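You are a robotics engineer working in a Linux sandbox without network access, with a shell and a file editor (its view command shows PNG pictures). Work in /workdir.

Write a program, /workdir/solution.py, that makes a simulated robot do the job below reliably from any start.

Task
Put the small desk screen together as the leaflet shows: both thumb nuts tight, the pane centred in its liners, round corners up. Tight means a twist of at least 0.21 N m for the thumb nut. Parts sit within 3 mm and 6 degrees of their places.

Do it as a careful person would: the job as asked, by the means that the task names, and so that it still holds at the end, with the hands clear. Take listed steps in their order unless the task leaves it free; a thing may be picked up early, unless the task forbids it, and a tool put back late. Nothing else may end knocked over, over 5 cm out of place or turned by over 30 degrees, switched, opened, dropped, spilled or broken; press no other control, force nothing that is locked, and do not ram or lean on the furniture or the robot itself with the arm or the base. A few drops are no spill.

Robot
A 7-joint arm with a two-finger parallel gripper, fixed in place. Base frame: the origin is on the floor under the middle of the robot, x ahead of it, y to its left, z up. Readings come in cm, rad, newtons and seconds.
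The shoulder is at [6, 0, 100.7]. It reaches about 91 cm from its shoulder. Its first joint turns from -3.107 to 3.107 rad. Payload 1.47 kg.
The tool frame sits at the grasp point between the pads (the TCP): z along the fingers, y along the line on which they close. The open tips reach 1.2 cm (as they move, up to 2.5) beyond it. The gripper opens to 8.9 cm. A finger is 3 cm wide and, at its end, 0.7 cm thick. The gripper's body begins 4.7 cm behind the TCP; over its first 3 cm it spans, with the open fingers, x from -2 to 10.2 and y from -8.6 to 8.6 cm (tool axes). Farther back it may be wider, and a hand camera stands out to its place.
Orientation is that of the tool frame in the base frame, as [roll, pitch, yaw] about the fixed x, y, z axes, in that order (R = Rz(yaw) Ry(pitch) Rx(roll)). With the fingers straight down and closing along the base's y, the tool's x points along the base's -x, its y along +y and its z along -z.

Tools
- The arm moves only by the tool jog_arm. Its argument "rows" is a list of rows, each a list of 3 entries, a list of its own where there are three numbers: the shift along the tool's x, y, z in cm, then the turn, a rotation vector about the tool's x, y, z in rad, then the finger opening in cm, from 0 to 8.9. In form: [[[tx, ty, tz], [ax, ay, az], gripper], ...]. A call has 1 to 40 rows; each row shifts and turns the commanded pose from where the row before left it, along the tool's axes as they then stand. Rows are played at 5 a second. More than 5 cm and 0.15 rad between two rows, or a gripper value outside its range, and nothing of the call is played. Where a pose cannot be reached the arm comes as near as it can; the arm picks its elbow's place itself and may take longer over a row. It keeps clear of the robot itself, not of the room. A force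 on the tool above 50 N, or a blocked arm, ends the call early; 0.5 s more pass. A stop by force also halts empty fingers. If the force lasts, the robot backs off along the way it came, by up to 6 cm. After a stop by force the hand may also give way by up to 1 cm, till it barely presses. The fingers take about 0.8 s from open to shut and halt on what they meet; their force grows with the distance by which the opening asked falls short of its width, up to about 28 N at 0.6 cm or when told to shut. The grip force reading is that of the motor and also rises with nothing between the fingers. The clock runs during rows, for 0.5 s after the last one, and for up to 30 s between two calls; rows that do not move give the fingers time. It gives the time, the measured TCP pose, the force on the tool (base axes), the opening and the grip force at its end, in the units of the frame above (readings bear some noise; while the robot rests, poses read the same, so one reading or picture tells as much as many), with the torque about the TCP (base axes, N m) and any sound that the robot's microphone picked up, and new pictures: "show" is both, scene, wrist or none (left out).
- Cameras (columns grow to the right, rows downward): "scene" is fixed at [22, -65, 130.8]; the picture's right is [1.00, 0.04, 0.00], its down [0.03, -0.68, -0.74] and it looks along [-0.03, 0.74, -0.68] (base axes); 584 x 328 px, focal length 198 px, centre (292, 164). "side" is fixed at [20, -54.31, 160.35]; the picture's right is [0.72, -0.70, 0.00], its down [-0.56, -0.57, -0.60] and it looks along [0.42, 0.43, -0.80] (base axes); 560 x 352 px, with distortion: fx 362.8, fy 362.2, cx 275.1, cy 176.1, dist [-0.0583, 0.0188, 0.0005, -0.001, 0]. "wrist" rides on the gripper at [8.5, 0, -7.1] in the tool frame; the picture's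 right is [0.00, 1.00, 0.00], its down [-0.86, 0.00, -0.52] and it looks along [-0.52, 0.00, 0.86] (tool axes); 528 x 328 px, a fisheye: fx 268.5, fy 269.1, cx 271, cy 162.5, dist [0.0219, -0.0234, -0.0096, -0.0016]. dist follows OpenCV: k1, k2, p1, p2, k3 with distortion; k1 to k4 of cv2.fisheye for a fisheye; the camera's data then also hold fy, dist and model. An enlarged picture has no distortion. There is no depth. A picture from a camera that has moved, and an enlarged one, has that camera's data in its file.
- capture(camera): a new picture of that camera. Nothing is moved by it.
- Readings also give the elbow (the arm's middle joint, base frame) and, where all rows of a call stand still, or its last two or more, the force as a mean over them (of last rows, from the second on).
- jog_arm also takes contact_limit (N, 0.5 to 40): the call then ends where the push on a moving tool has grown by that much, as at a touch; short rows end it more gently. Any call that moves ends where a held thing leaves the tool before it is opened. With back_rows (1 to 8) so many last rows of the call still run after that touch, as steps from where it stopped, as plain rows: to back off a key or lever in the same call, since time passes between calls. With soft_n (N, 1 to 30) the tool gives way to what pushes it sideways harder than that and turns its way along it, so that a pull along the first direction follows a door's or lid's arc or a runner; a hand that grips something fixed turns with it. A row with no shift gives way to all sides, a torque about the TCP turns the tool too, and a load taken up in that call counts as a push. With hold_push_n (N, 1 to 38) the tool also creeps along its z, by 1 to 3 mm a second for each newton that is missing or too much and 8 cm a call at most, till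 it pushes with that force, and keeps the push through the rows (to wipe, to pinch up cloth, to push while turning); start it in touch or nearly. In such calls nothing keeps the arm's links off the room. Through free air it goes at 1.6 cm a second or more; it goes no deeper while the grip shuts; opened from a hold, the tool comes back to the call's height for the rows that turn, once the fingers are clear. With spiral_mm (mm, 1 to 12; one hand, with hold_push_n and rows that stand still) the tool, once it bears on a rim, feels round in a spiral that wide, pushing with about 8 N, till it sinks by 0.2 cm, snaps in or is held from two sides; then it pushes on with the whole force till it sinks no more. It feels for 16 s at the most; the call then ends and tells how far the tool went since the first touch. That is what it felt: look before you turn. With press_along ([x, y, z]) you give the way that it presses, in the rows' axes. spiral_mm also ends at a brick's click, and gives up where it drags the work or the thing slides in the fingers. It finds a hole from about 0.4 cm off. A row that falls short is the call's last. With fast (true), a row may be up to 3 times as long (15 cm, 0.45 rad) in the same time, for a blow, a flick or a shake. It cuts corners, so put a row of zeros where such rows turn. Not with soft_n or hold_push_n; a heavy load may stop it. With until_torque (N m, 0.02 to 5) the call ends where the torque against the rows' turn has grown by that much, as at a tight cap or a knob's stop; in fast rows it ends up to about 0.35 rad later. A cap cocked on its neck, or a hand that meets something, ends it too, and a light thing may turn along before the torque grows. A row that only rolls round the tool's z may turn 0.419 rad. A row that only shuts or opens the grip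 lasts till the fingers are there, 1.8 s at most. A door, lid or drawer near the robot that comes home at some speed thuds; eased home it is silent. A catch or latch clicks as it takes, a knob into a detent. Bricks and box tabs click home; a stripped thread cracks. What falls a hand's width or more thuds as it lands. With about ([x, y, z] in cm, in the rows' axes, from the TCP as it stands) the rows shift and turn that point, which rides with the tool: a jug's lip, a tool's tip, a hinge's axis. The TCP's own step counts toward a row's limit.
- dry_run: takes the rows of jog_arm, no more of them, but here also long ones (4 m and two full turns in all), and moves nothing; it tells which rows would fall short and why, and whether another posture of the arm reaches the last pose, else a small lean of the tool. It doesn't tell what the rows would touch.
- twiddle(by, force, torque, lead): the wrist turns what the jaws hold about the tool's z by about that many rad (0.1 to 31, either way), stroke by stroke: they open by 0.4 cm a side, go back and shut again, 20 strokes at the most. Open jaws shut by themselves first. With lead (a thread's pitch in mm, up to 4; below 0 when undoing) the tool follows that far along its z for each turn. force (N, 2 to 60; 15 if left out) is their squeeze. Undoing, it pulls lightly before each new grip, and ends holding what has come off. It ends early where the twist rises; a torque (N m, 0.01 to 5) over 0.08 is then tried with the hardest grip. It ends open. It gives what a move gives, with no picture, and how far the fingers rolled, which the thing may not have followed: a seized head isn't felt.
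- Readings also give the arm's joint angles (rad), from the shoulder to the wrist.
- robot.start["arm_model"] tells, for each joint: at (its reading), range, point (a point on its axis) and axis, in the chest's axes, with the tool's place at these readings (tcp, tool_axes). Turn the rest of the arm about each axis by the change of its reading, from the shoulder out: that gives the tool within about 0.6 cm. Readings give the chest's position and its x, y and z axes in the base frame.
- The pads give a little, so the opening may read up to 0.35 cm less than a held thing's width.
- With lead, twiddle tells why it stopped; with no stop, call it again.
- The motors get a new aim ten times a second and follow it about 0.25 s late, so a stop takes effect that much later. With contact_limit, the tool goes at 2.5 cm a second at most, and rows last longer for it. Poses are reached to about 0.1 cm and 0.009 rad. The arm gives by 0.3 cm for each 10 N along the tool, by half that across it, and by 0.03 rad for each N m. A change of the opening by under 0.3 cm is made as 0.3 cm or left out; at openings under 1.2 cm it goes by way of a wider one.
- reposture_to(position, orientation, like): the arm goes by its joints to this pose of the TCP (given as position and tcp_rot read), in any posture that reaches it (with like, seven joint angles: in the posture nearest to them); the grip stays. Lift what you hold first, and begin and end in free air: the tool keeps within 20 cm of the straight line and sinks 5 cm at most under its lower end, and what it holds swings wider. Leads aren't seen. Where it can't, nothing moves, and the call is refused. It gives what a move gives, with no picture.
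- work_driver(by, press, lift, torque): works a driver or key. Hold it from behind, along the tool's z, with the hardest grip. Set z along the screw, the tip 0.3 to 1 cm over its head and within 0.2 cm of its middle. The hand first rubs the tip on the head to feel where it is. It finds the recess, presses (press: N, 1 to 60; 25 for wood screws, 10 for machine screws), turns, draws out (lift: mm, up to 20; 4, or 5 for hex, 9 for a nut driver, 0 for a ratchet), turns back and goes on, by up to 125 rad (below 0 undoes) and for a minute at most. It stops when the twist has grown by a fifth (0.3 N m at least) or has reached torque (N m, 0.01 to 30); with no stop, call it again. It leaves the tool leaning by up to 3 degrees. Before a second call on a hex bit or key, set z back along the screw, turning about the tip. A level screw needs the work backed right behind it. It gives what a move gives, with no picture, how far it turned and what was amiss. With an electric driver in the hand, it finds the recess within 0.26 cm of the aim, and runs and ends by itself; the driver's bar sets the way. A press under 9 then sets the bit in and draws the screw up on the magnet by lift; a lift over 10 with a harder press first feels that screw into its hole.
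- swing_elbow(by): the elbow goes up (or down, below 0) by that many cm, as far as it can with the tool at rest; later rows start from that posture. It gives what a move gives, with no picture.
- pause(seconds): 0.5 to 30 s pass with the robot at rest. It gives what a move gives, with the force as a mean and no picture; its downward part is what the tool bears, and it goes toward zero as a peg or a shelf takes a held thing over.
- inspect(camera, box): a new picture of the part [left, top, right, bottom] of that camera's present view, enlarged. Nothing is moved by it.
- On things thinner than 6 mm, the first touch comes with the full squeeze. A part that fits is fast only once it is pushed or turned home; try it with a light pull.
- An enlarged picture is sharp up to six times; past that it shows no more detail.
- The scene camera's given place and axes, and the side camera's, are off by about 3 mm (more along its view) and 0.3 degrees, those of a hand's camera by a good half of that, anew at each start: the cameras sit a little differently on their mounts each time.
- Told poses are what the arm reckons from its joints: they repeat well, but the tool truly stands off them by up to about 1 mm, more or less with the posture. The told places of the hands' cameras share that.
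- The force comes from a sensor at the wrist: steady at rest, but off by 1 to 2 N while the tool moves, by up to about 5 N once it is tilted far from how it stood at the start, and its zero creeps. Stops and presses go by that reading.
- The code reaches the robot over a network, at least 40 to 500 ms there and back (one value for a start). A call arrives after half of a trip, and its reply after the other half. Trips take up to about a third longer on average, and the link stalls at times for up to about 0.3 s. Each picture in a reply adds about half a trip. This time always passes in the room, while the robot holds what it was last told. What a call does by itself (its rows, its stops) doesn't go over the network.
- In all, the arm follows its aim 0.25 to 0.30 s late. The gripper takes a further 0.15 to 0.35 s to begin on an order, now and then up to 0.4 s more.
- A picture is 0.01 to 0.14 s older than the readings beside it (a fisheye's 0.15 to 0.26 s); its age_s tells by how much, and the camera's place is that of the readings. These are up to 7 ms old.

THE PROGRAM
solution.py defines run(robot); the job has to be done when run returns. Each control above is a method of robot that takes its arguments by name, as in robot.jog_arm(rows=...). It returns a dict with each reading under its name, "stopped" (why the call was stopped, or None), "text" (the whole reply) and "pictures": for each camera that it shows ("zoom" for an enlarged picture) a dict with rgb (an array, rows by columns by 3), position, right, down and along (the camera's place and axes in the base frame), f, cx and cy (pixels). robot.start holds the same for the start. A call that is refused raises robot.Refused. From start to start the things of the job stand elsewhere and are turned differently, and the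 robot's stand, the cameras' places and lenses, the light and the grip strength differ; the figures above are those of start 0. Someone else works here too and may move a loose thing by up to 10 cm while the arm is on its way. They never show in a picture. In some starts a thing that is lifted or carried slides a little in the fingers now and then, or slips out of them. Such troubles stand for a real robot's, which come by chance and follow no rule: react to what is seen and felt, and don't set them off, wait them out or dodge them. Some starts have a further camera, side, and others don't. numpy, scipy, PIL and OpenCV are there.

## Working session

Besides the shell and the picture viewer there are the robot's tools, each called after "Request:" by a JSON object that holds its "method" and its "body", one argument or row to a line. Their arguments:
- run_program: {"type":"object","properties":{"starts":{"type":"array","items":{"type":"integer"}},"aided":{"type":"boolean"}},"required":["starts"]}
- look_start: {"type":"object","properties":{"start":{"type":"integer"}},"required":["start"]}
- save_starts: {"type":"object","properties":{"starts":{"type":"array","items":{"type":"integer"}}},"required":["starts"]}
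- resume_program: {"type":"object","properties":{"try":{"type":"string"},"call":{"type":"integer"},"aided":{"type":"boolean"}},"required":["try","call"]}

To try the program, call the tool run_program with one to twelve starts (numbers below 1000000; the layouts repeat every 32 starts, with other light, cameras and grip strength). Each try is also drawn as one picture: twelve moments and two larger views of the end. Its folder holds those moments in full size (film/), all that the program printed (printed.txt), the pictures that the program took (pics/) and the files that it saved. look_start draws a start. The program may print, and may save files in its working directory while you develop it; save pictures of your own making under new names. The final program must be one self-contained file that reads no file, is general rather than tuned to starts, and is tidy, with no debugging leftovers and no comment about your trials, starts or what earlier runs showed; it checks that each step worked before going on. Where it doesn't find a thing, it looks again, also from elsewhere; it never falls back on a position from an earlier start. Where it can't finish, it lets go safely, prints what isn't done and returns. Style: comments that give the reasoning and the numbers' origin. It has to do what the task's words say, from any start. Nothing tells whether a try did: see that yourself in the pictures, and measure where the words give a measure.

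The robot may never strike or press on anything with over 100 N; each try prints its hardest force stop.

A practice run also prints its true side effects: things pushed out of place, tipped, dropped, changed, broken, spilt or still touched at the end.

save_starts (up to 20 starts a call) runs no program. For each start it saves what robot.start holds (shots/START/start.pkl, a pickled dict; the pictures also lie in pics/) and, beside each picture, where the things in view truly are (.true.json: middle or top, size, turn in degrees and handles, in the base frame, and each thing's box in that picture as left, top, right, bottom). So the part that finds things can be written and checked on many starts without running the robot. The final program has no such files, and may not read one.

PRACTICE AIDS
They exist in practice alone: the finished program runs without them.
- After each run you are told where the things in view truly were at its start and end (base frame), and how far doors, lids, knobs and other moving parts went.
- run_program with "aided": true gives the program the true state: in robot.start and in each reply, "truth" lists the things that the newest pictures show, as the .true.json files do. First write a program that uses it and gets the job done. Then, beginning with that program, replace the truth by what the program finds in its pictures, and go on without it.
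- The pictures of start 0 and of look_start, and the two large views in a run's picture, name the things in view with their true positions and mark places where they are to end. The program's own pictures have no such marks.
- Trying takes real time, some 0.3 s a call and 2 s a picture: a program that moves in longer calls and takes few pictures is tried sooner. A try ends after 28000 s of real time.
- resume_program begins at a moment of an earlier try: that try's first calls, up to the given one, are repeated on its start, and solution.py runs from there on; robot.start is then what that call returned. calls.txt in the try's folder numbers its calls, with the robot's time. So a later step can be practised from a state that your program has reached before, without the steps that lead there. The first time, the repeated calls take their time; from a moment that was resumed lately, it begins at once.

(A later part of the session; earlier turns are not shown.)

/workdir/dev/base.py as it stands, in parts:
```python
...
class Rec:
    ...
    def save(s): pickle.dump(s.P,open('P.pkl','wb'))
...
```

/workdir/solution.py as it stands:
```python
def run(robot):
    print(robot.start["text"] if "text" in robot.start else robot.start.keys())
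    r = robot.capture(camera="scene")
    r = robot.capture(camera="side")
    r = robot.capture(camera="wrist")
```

```bash
cd /workdir && cp final_031.py solution.py && for f in runs/0[23]*/log.txt; do if grep -q 'slipped out' $f; then echo "== $f"; grep -n -B9 -A1 'Trouble: the part slipped' $f | grep -v 'vs expected\|settle' | cut -c1-200 | tail -12; fi; done | tail -150
```

```text
== runs/021_start16/log.txt
13-FIT 9 liner liner [59.59, 26.79, 75.62] yaw 81.9 lean 0.0 share 0.84 n 160
14-  #14 jog_ n=3 {'contact_limit': 8} t=48.1 p=[73.17, 22.97, 85.1] F=[0.1, 0.3, 0.0] T=[-0.04, 0.02, -0.01] w=4.49 g=0.0 q3,7=0.0,0.9,-2.7 
15-FIT 10 clamp clamp [67.04, 22.33, 75.64] yaw -83.1 lean 0.2 share 0.91 n 436
16-  #17 jog_ n=14 {'contact_limit': 6} t=53.1 p=[72.76, 22.94, 79.0] F=[0.4, 0.1, 0.2] T=[-0.03, 0.07, -0.02] w=4.49 g=0.1 q3,7=-0.0,1.0,-2.6 
17-FIT 11 held clamp [67.05, 22.35, 75.68] yaw -83.0 lean 0.0 share 0.84 n 329
18-   in hand change [-0.04  0.02  0.05] [-0.09  0.1  -0.  ]
19-  #20 jog_ n=3 {'contact_limit': 12} t=56.7 p=[72.7, 22.99, 79.99] F=[0.4, 0.2, -1.5] T=[-0.03, 0.06, -0.01] w=3.32 g=27.6 q3,7=-0.0,1.0,-2.6 
20-   carry at 6
21-  #21 jog_ n=4  t=58.3 p=[72.71, 23.0, 87.36] F=[0.1, 0.2, 0.0] T=[-0.04, 0.02, -0.02] w=0.0 g=19.2 q3,7=0.0,1.0,-2.7 ['stopped in row 4: the held thing left the tool; the commanded pose is now the
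22:Trouble: the part slipped out of the fingers.
23-t: 58.3 | position: [72.71, 23.0, 87.36] | tcp_rot: [3.14, -0.002, -3.02] | wrist_force: [0.1, 0.2, 0.0] | wrist_torque: [-0.04, 0.02, -0.02] | width: 0.0 | grip_force: 19.2 | joint angles: [0.026,
== runs/021_start22/log.txt
121-   PLACED off [0.04, 0.05, -0.09] yaw 0.0 lean 0.2
122-  #145 jog_ n=12 {'contact_limit': 8} t=507.9 p=[60.99, 16.68, 81.71] F=[-0.3, 0.2, 0.3] T=[-0.04, -0.05, 0.0] w=4.03 g=0.1 q3,7=0.2,0.1,0.2 
123-FIT 34 thumb nut thumb nut [61.14, 16.69, 75.53] yaw 10.2 lean 0.1 share 0.95 n 186
124-  #148 jog_ n=8 {'contact_limit': 6} t=512.1 p=[61.14, 16.67, 78.36] F=[-0.3, 0.3, 0.4] T=[-0.05, -0.05, 0.0] w=4.03 g=0.1 q3,7=0.2,0.1,0.2 
125-FIT 35 held thumb nut [61.14, 16.62, 75.54] yaw 10.4 lean 0.5 share 0.97 n 133
126-   in hand change [ 0.14  0.03 -0.  ] [ 0.13 -0.61  0.  ]
127-  #151 jog_ n=3 {'contact_limit': 12} t=515.7 p=[61.14, 16.66, 79.31] F=[-0.3, 0.3, -0.5] T=[-0.05, -0.05, 0.0] w=2.76 g=27.4 q3,7=0.2,0.1,0.2 
128-   carry at 2
129-  #152 jog_ n=2  t=517.2 p=[61.14, 16.62, 80.5] F=[-0.4, 0.2, 0.2] T=[-0.03, -0.07, 0.0] w=0.0 g=19.4 q3,7=0.2,0.1,0.2 ['stopped in row 2: the held thing left the tool; the commanded pose is now t
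130:Trouble: the part slipped out of the fingers.
131-t: 517.2 | position: [61.14, 16.62, 80.5] | tcp_rot: [-3.142, 0.002, 0.18] | wrist_force: [-0.4, 0.2, 0.2] | wrist_torque: [-0.03, -0.07, 0.0] | width: 0.0 | grip_force: 19.4 | joint angles: [0.18
== runs/026_start17/log.txt
53-FIT 23 clamp clamp [66.05, 39.15, 75.34] yaw -79.0 lean 0.1 share 0.92 n 412
54-  #65 jog_ n=14 {'contact_limit': 6} t=159.8 p=[71.07, 40.08, 78.88] F=[-0.2, 0.0, 0.4] T=[0.0, -0.03, -0.01] w=4.51 g=0.0 q3,7=0.3,0.7,-2.5 
55-  #67 jog_ n=3 {'contact_limit': 12} t=162.8 p=[71.05, 40.09, 79.92] F=[0.4, -0.2, -1.7] T=[0.03, 0.04, -0.01] w=3.33 g=27.4 q3,7=0.3,0.8,-2.5 
56-FETCHED 3 t 162.8
57-   carry at 9.5
58-  #71 jog_ n=19 {'contact_limit': 8} t=181.2 p=[60.49, 9.59, 82.75] F=[-0.1, 0.6, -1.2] T=[-0.06, 0.05, -0.06] w=3.33 g=26.7 q3,7=-1.1,1.4,-0.4 
59-DROPPED at [65.76, 6.61, 81.33] yaw 36.3 lean 52.9
60-Trouble: forced drop.
61-t: 182.8 | position: [60.49, 9.59, 82.76] | tcp_rot: [-2.241, 0.002, -0.822] | wrist_force: [0.0, 0.9, 0.4] | mean force: [-0.03, 0.61, -0.24] | wrist_torque: [-0.11, 0.05, -0.09] | width: 5.96 | g
62:Trouble: the part slipped out of the fingers.
63-t: 184.6 | position: [60.52, 9.63, 82.79] | tcp_rot: [-2.239, 0.002, -0.822] | wrist_force: [-0.3, 0.2, 0.4] | mean force: [-0.44, 0.09, 3.07] | wrist_torque: [-0.04, 0.02, -0.05] | width: 0.0 | gr
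== runs/027_start1/log.txt
36-FIT 18 clamp clamp [68.65, 1.0, 75.91] yaw 124.2 lean 8.5 share 0.88 n 442
37-  #45 jog_ n=14 {'contact_limit': 6} t=127.9 p=[63.45, -2.12, 78.62] F=[0.1, 0.1, 0.1] T=[-0.02, 0.02, 0.0] w=4.49 g=0.1 q3,7=0.5,-0.6,-1.0 
38-  #47 jog_ n=3 {'contact_limit': 12} t=130.5 p=[63.43, -2.11, 79.55] F=[0.4, 0.3, -1.5] T=[-0.04, 0.07, -0.02] w=3.37 g=27.5 q3,7=0.5,-0.6,-0.9 
39-FETCHED 2 t 130.5
40-   carry at 4
41-  #50 jog_ n=7 {'contact_limit': 8} t=138.9 p=[61.68, 7.82, 82.77] F=[-1.4, -0.3, 0.6] T=[-0.17, 0.01, -0.14] w=3.37 g=27.8 q3,7=0.3,-0.4,-0.7 
42-DROPPED at [67.87, 6.83, 80.63] yaw 56.1 lean 51.6
43-Trouble: forced drop.
44-t: 140.6 | position: [61.68, 7.82, 82.76] | tcp_rot: [-2.241, 0.002, -0.59] | wrist_force: [-1.7, -0.1, 2.0] | mean force: [-1.47, -0.06, 1.69] | wrist_torque: [-0.18, -0.05, -0.18] | width: 6.01 |
45:Trouble: the part slipped out of the fingers.
46-t: 142.7 | position: [61.69, 7.85, 82.73] | tcp_rot: [-2.241, 0.002, -0.59] | wrist_force: [-1.4, 0.0, 2.2] | mean force: [-1.67, 0.37, 4.46] | wrist_torque: [-0.2, -0.01, -0.16] | width: 0.0 | gri
== runs/030_start102/log.txt
65-   PLACED off [-0.05, 0.05, 0.03] yaw 0.1 lean 0.8
66-FIT 26 at_foot plate foot plate [58.6, -17.62, 75.19] yaw -85.9 lean 0.3 share 0.98
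68-  #76 jog_ n=12 {'contact_limit': 8} t=189.2 p=[49.31, 6.53, 81.67] F=[0.1, 0.1, 0.6] T=[0.0, 0.01, 0.0] w=3.96 g=0.1 q3,7=0.5,-0.3,-0.0 
69-FIT 27 thumb nut thumb nut [49.36, 6.51, 75.4] yaw 6.4 lean 0.1 share 0.95
70-  #79 jog_ n=8 {'contact_limit': 6} t=192.9 p=[49.32, 6.58, 78.16] F=[-0.2, -0.1, 0.6] T=[0.02, -0.03, 0.0] w=3.96 g=0.0 q3,7=0.5,-0.4,-0.1 
71-  #81 jog_ n=3 {'contact_limit': 12} t=195.8 p=[49.31, 6.57, 79.22] F=[-0.3, -0.1, -0.4] T=[0.03, -0.05, -0.01] w=2.81 g=20.7 q3,7=0.5,-0.4,-0.1 
72-   carry at 2
73-  #83 jog_ n=31  t=201.2 p=[52.79, -1.12, 84.14] F=[-0.5, -0.1, 0.7] T=[0.02, -0.1, 0.0] w=0.0 g=16.9 q3,7=0.7,-0.7,1.8 ['stopped in row 20: the held thing left the tool; the commanded pose is now 
74:Trouble: the part slipped out of the fingers.
75-t: 201.2 | position: [52.79, -1.12, 84.14] | tcp_rot: [3.14, 0.002, -2.035] | wrist_force: [-0.5, -0.1, 0.7] | wrist_torque: [0.02, -0.1, 0.0] | width: 0.0 | grip_force: 16.9 | joint angles: [0.693
== runs/030_start103/log.txt
129-  #160 twid n=0 {'by': 1.8, 'lead': np.float64(1.25), 'force': 25, 'torque': 0.231} t=497.2 p=[62.5, -18.86, 79.76] F=[0.1, -1.1, -0.6] T=[0.15, 0.01, 0.01] w=4.24 g=0.0 q3,7=-0.0,-0.3,1.1 ['mean 
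130-FIT 35 placed thumb nut [62.48, -18.91, 76.53] yaw 89.8 lean 0.1 share 0.90
131-   PLACED off [-0.05, 0.09, -0.04] yaw -0.0 lean 0.1
132-  #165 jog_ n=12 {'contact_limit': 8} t=509.5 p=[53.56, 23.6, 81.65] F=[-0.1, -1.1, -0.5] T=[0.15, -0.03, 0.01] w=4.04 g=0.0 q3,7=0.3,0.2,-0.5 
133-FIT 36 thumb nut thumb nut [53.42, 23.56, 75.38] yaw -0.0 lean 0.0 share 0.95
134-  #168 jog_ n=8 {'contact_limit': 6} t=513.0 p=[53.49, 23.54, 78.21] F=[0.5, -1.1, -0.5] T=[0.15, 0.07, 0.01] w=4.04 g=0.0 q3,7=0.3,0.2,-0.5 
135-  #170 jog_ n=3 {'contact_limit': 12} t=515.8 p=[53.53, 23.58, 79.19] F=[0.1, -0.9, -1.3] T=[0.13, 0.0, 0.01] w=2.8 g=27.8 q3,7=0.3,0.2,-0.5 
136-   carry at 2
137-  #171 jog_ n=2  t=517.1 p=[53.49, 23.55, 80.45] F=[0.3, -1.2, -0.4] T=[0.16, 0.04, 0.0] w=0.0 g=19.5 q3,7=0.3,0.2,-0.5 ['stopped in row 2: the held thing left the tool; the commanded pose is now 
138:Trouble: the part slipped out of the fingers.
139-t: 517.1 | position: [53.49, 23.55, 80.45] | tcp_rot: [3.14, 0.002, 1.051] | wrist_force: [0.3, -1.2, -0.4] | wrist_torque: [0.16, 0.04, 0.0] | width: 0.0 | grip_force: 19.5 | joint angles: [0.265
== runs/030_start107/log.txt
24-FIT 14 thumb nut thumb nut [54.43, 12.27, 75.33] yaw -0.8 lean 0.0 share 0.89
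25-FIT 15 liner liner [54.44, 28.01, 75.19] yaw 102.4 lean 0.0 share 0.87
26-FIT 15 liner liner [54.41, 22.99, 75.14] yaw 69.8 lean 0.0 share 0.82
27-  #28 jog_ n=4 {'contact_limit': 8} t=91.9 p=[66.89, 25.93, 84.72] F=[0.2, -0.4, -0.9] T=[0.07, 0.03, 0.01] w=4.52 g=0.0 q3,7=0.1,0.5,-2.7 
28-FIT 16 clamp clamp [61.26, 25.39, 75.29] yaw -84.1 lean 0.1 share 0.93
29-  #31 jog_ n=14 {'contact_limit': 6} t=97.2 p=[66.89, 25.98, 78.69] F=[-0.1, -0.1, -0.5] T=[0.02, -0.01, 0.01] w=4.52 g=0.1 q3,7=0.1,0.4,-2.6 
30-  #33 jog_ n=3 {'contact_limit': 12} t=100.0 p=[66.89, 25.97, 79.63] F=[-0.2, -0.1, -2.2] T=[0.03, -0.06, 0.0] w=3.33 g=27.9 q3,7=0.1,0.4,-2.6 
31-   carry at 9.5
32-  #34 jog_ n=5  t=102.7 p=[66.91, 26.05, 90.85] F=[-0.3, 0.0, -1.2] T=[0.02, -0.06, 0.0] w=0.0 g=22.6 q3,7=0.1,0.5,-2.7 ['stopped in row 5: the held thing left the tool; the commanded pose is now t
33:Trouble: the part slipped out of the fingers.
34-t: 102.7 | position: [66.91, 26.05, 90.85] | tcp_rot: [3.14, 0.005, -3.037] | wrist_force: [-0.3, 0.0, -1.2] | wrist_torque: [0.02, -0.06, 0.0] | width: 0.0 | grip_force: 22.6 | joint angles: [0.11
== runs/030_start85/log.txt
11-FIT 7 thumb nut thumb nut [60.13, 22.57, 75.37] yaw -1.4 lean 0.0 share 0.93
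12-FIT 8 liner liner [59.57, 38.27, 75.35] yaw 104.5 lean 0.1 share 0.87
13-FIT 8 liner liner [59.72, 33.27, 75.28] yaw 72.2 lean 0.0 share 0.84
14-  #15 jog_ n=4 {'contact_limit': 8} t=57.2 p=[72.28, 27.17, 84.72] F=[-0.3, 0.2, 0.1] T=[-0.03, -0.05, 0.0] w=4.49 g=0.1 q3,7=0.4,-0.0,-2.7 
15-FIT 9 clamp clamp [66.65, 27.47, 75.44] yaw -93.1 lean 0.1 share 0.86
16-  #18 jog_ n=13 {'contact_limit': 6} t=63.3 p=[72.22, 27.18, 78.85] F=[0.2, 0.4, 0.1] T=[-0.05, 0.02, 0.01] w=4.49 g=0.1 q3,7=0.4,-0.0,-2.7 
17-  #20 jog_ n=3 {'contact_limit': 12} t=67.1 p=[72.22, 27.12, 79.85] F=[0.1, 0.0, -1.6] T=[0.0, 0.01, 0.0] w=3.31 g=27.9 q3,7=0.4,-0.0,-2.7 
18-   carry at 2
19-  #22 jog_ n=8  t=70.8 p=[68.6, 15.43, 84.6] F=[-0.1, -0.2, -0.1] T=[0.04, -0.02, 0.01] w=0.0 g=22.4 q3,7=0.2,-0.0,-2.9 ['stopped in row 5: the held thing left the tool; the commanded pose is now t
20:Trouble: the part slipped out of the fingers.
21-t: 70.8 | position: [68.6, 15.43, 84.6] | tcp_rot: [3.14, 0.044, -3.112] | wrist_force: [-0.1, -0.2, -0.1] | wrist_torque: [0.04, -0.02, 0.01] | width: 0.0 | grip_force: 22.4 | joint angles: [0.248
```

```bash
cd /workdir && cat dev/debug.py | head -90; grep -h 'in hand change' runs/02[89]_*/log.txt runs/030_*/log.txt | python3 -c "
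import sys,re
for l in sys.stdin:
    v=[float(x) for x in re.findall(r'-?\d+\.?\d*(?:e-?\d+)?',l.split('change')[1])]
    if max(abs(x) for x in v[:3])>0.4: print(l.strip())
"
```

```text
# ---- development hooks
import pickle,sys
np.set_printoptions(precision=2,suppress=True,linewidth=220)
PICS=[];VERBOSE=globals().get("VERBOSE",True)
def ps(T): return f"{T[:3,3].round(2).tolist()} yaw {np.degrees(heading(T)):.1f} lean {np.degrees(lean(T)):.1f}"
def log(*a): print(*[round(float(x),2) if isinstance(x,float) else x for x in a],flush=True)
class Spy:
    def __init__(s,r):
        s.r=r;s.start=r.start;s.Refused=r.Refused;s.n=0
        if 'arm_model' not in r.start or 'wrist' not in r.start.get('pictures',{}):
            s.start=dict(r.start);s.start.update(r.pause(seconds=.5));s.start['pictures']=r.capture(camera='wrist')['pictures']
            s.start['arm_model']={'at': [1.13481, -0.281, -0.54751, 2.07258, -0.15062, 1.31476, -2.49826], 'range': [[-3.05433, 3.05433], [-2.02458, 2.05949], [-3.05433, 3.05433], [-0.05236, 3.15905], [-3.05433, 3.05433], [-1.65806, 3.10669], [-3.05433, 3.05433]], 'point': [[6.0, 0.0, 0.0], [6.0, 0.0, 0.0], [2.57, -7.37, 28.15], [6.87, -4.62, 29.39], [35.62, 15.5, 28.09], [35.62, 15.5, 28.09], [41.69, 20.04, 18.38]], 'axis': [[0.0, 0.0, 1.0], [-0.9065, 0.4223, 0.0], [-0.1171, -0.2514, 0.9608], [-0.5627, 0.8139, 0.1444], [0.7738, 0.5801, -0.2545], [-0.6, 0.8, -0.0008], [-0.0006, -0.0014, -1.0]], 'slides': [False, False, False, False, False, False, False], 'tcp': [41.69, 20.02, 3.4], 'tool_axes': [[-1.0, -0.0003, 0.0006], [-0.0003, 1.0, -0.0014], [-0.0006, -0.0014, -1.0]]}
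    def __getattr__(s,name):
        f=getattr(s.r,name)
        def call(**k):
            s.n+=1;o=f(**k)
            if o.get('t',0)>globals().get('TMAX',1500): raise RuntimeError('dev time limit')
            if VERBOSE and "position" in o and name not in('capture','inspect'):
                extra=[x for x in o['text'].split('\n') if not x.startswith(('t:','position','tcp_rot','wrist_','width','grip_f','joint','elbow','chest'))]
                opt={a:b for a,b in k.items() if a not in('rows','like','position','orientation')}
                if name!='jog_arm' or opt or extra and 'mean force' not in extra[0] or VERBOSE>1: print(f"  #{s.n} {name[:4]} n={len(k.get('rows',[]))} {opt or ''} t={o['t']} p={o['position']} F={o['wrist_force']} T={o['wrist_torque']} w={o['width']} g={o['grip_force']} q3,7={o['joint angles'][0]:.1f},{o['joint angles'][2]:.1f},{o['joint angles'][6]:.1f}",extra or '',flush=True)
            return o
        return call
def overlay(pic,items,text=''):
    im=pic.tone.clip(0,255).astype(np.uint8).copy()
    for k,(shape,T) in enumerate(items):
        for u in pic.edges(shape,T)[1]: cv2.circle(im,(int(u[0]*16),int(u[1]*16)),12,[(255,0,0),(0,200,0),(0,80,255)][k%3],-1,cv2.LINE_AA,4)
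    cv2.putText(im,text,(3,im.shape[0]-6),0,.5,(255,0,255),2)
    return im
NAMES={}
def show(tag,pic,*fits):
    n=len(PICS)
    PICS.append(dict(tag=tag,data=pic.data,tool=getattr(pic,'tool',None),width=getattr(pic,'width',None),camera=pic.pose,fits=[(s.name,f.pose,f.share,0) for s,f in fits],blockers=[(s.name,T) for s,T in pic.blockers]))
    cv2.imwrite(f'o{n:03d}_{tag}.jpg',overlay(pic,[(s,f.pose) for s,f in fits],f'{n} {tag} '+' '.join(f'{f.share:.2f}' for s,f in fits))[:,:,::-1])
    for s,f in fits: log(f'FIT {n} {tag} {s.name} {ps(f.pose)} share {f.share:.2f}')
_run=run
def run(robot):
    sys.stdout=open('log.txt','w')
    try: _run(Spy(robot))
    except Exception:
        import traceback;traceback.print_exc(file=sys.stdout)
    finally: pickle.dump(PICS,open('pics.pkl','wb'))
def dev_stage(job,steps):
    n=globals().get('STAGE',0);sc=job.scene
    if n:
        sc.mounted=[m for s in steps[:n] for m in s[4]]
        fb=sc.find_big;asm=sc.assembly()
        sc.find_big=lambda sh,first=(): fb([asm if s is PLATE else s for s in sh],first)
    if 'dev_extra' in globals(): steps=dev_extra(job,steps[n:]) or steps[n:]
    else: steps=steps[n:]
    return steps
in hand change [-0.   -0.01 -0.89] [-0.   -0.04  0.01]
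in hand change [-0.16 -0.01 -0.47] [0.02 3.41 0.04]
in hand change [-0.3  -0.02 -0.65] [-0.09  7.11 -0.13]
in hand change [ 0.   -0.02 -0.59] [-0.   -0.03 -0.17]
in hand change [-0.   -0.04 -0.6 ] [-0.01 -0.02  0.1 ]
in hand change [-0.24 -0.01 -0.48] [ 0.01  4.78 -0.11]
in hand change [0.   0.02 0.46]
in hand change [ 0.16 -0.01 -0.79] [ 0.01 -3.82 -0.12]
in hand change [-0.36 -0.01  0.65] [0.05 8.36 0.1 ]
in hand change [ 0.14 -0.01 -0.76] [ 0.07 -4.71  0.12]
in hand change [-0.23 -0.01  0.56] [-0.06  6.05 -0.07]
in hand change [-0.44 -0.01 -0.72] [-0.1   9.18 -0.09]
```

```bash
cd /workdir && cat > dev/film.py <<'E'
import sys,glob
from PIL import Image,ImageDraw
fs=sorted(glob.glob(f'/workdir/runs/{sys.argv[1]}/film/*.png'))
W=Image.new('RGB',(1600,948))
for k,f in enumerate(fs):
    i=Image.open(f); w,h=i.size
    c=i.crop((int(w*.27),int(h*.37),int(w*.65),int(h*.87))).resize((400,316),Image.LANCZOS).convert('RGB')
    ImageDraw.Draw(c).text((3,3),f.split('_')[-1],fill=(255,0,255)); W.paste(c,(k%4*400,k//4*316))
W.save('/workdir/a.png')
E
python3 dev/film.py 031_start112; awk '{printf "%s:%s:%s ", $1,$2,substr($4,1,3)}' runs/031_start112/calls.txt | cut -c1-2600
```

```text
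1:7.9:jog 2:8.4:cap 3:9.1:cap 4:10.9:jog 5:11.5:cap 6:18.5:jog 7:19.0:ins 8:23.9:jog 9:24.4:ins 10:30.6:jog 11:31.1:cap 12:35.0:jog 13:35.5:ins 14:41.6:jog 15:42.1:ins 16:54.2:jog 17:55.9:jog 18:56.4:ins 19:58.2:jog 20:62.1:jog 21:64.6:jog 22:66.2:jog 23:68.0:jog 24:75.5:jog 25:76.9:jog 26:77.4:ins 27:79.5:jog 28:80.0:ins 29:81.0:ins 30:82.0:ins 31:84.7:jog 32:87.3:jog 33:88.8:jog 34:90.5:jog 35:95.7:jog 36:97.6:jog 37:99.5:jog 38:100.0:ins 39:102.2:jog 40:110.2:jog 41:112.5:jog 42:113.1:ins 43:114.9:jog 44:118.9:jog 45:121.0:jog 46:122.7:jog 47:124.5:jog 48:132.4:jog 49:133.8:jog 50:134.3:ins 51:136.4:jog 52:137.0:ins 53:138.0:ins 54:138.9:ins 55:141.4:jog 56:144.0:jog 57:145.4:jog 58:150.8:jog 59:152.7:jog 60:154.6:jog 61:155.1:ins 62:158.0:jog 63:160.7:jog 64:164.3:jog 65:164.8:ins 66:166.6:jog 67:169.6:jog 68:171.6:jog 69:173.3:jog 70:175.4:jog 71:176.9:jog 72:178.9:jog 73:180.8:jog 74:182.5:jog 75:186.2:jog 76:186.6:ins 77:191.3:jog 78:191.8:ins 79:193.8:jog 80:194.3:ins 81:198.8:jog 82:199.3:ins 83:201.8:jog 84:202.4:ins 85:215.9:jog 86:218.9:jog 87:220.3:jog 88:224.0:jog 89:226.0:jog 90:229.0:jog 91:238.1:jog 92:240.2:jog 93:241.9:jog 94:245.1:jog 95:247.1:jog 96:248.9:jog 97:250.8:jog 98:253.4:jog 99:258.0:rep 100:261.2:jog 101:261.6:ins 102:264.1:jog 103:264.6:ins 104:275.3:jog 105:278.4:jog 106:279.9:jog 107:283.5:jog 108:285.5:jog 109:287.7:jog 110:289.1:jog 111:291.2:jog 112:293.0:jog 113:294.6:jog 114:296.7:jog 115:299.3:jog 116:302.9:rep 117:306.2:jog 118:306.8:ins 119:311.5:jog 120:312.0:ins 121:314.1:jog 122:314.6:ins 123:320.5:jog 124:321.1:ins 125:323.7:jog 126:324.2:ins 127:334.9:jog 128:338.0:jog 129:339.4:jog 130:342.9:jog 131:345.5:jog 132:348.5:jog 133:352.8:jog 134:354.5:jog 135:358.0:jog 136:359.9:jog 137:361.8:jog 138:363.7:jog 139:366.5:jog 140:371.1:rep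 141:374.3:jog 142:374.8:ins 143:377.4:jog 144:377.9:ins 145:383.2:jog 146:387.0:jog 147:387.5:ins 148:389.3:jog 149:392.3:jog 150:394.6:jog 151:396.2:jog 152:397.8:jog 153:405.1:jog 154:405.5:ins 155:407.6:jog 156:408.2:ins 157:409.2:ins 158:411.1:jog 159:414.3:jog 160:415.7:jog 161:417.4:jog 162:419.1:jog 163:420.7:jog 164:423.8:jog 165:425.7:jog 166:427.3:jog 167:427.8:ins 168:429.9:jog 169:434.7:jog 170:438.8:jog 171:446.9:twi 172:451.6:jog 173:460.1:twi 174:464.8:jog 175:473.2:twi 176:477.9:jog 177:486.0:twi 178:490.7:jog 179:498.8:twi 180:503.6:jog 181:512.1:twi 182:516.8:jog 183:525.6:twi 184:530.3:jog 185:538.7:twi 186:543.4:jog 187:551.9:twi 188:556.5:jog 189:565.0:twi 190:569.6:jog 191:578.1:twi 192:582.8:jog 193:590.9:twi 194:595.6:jog 195:604.1:twi 196:608.8:jog 197:
```

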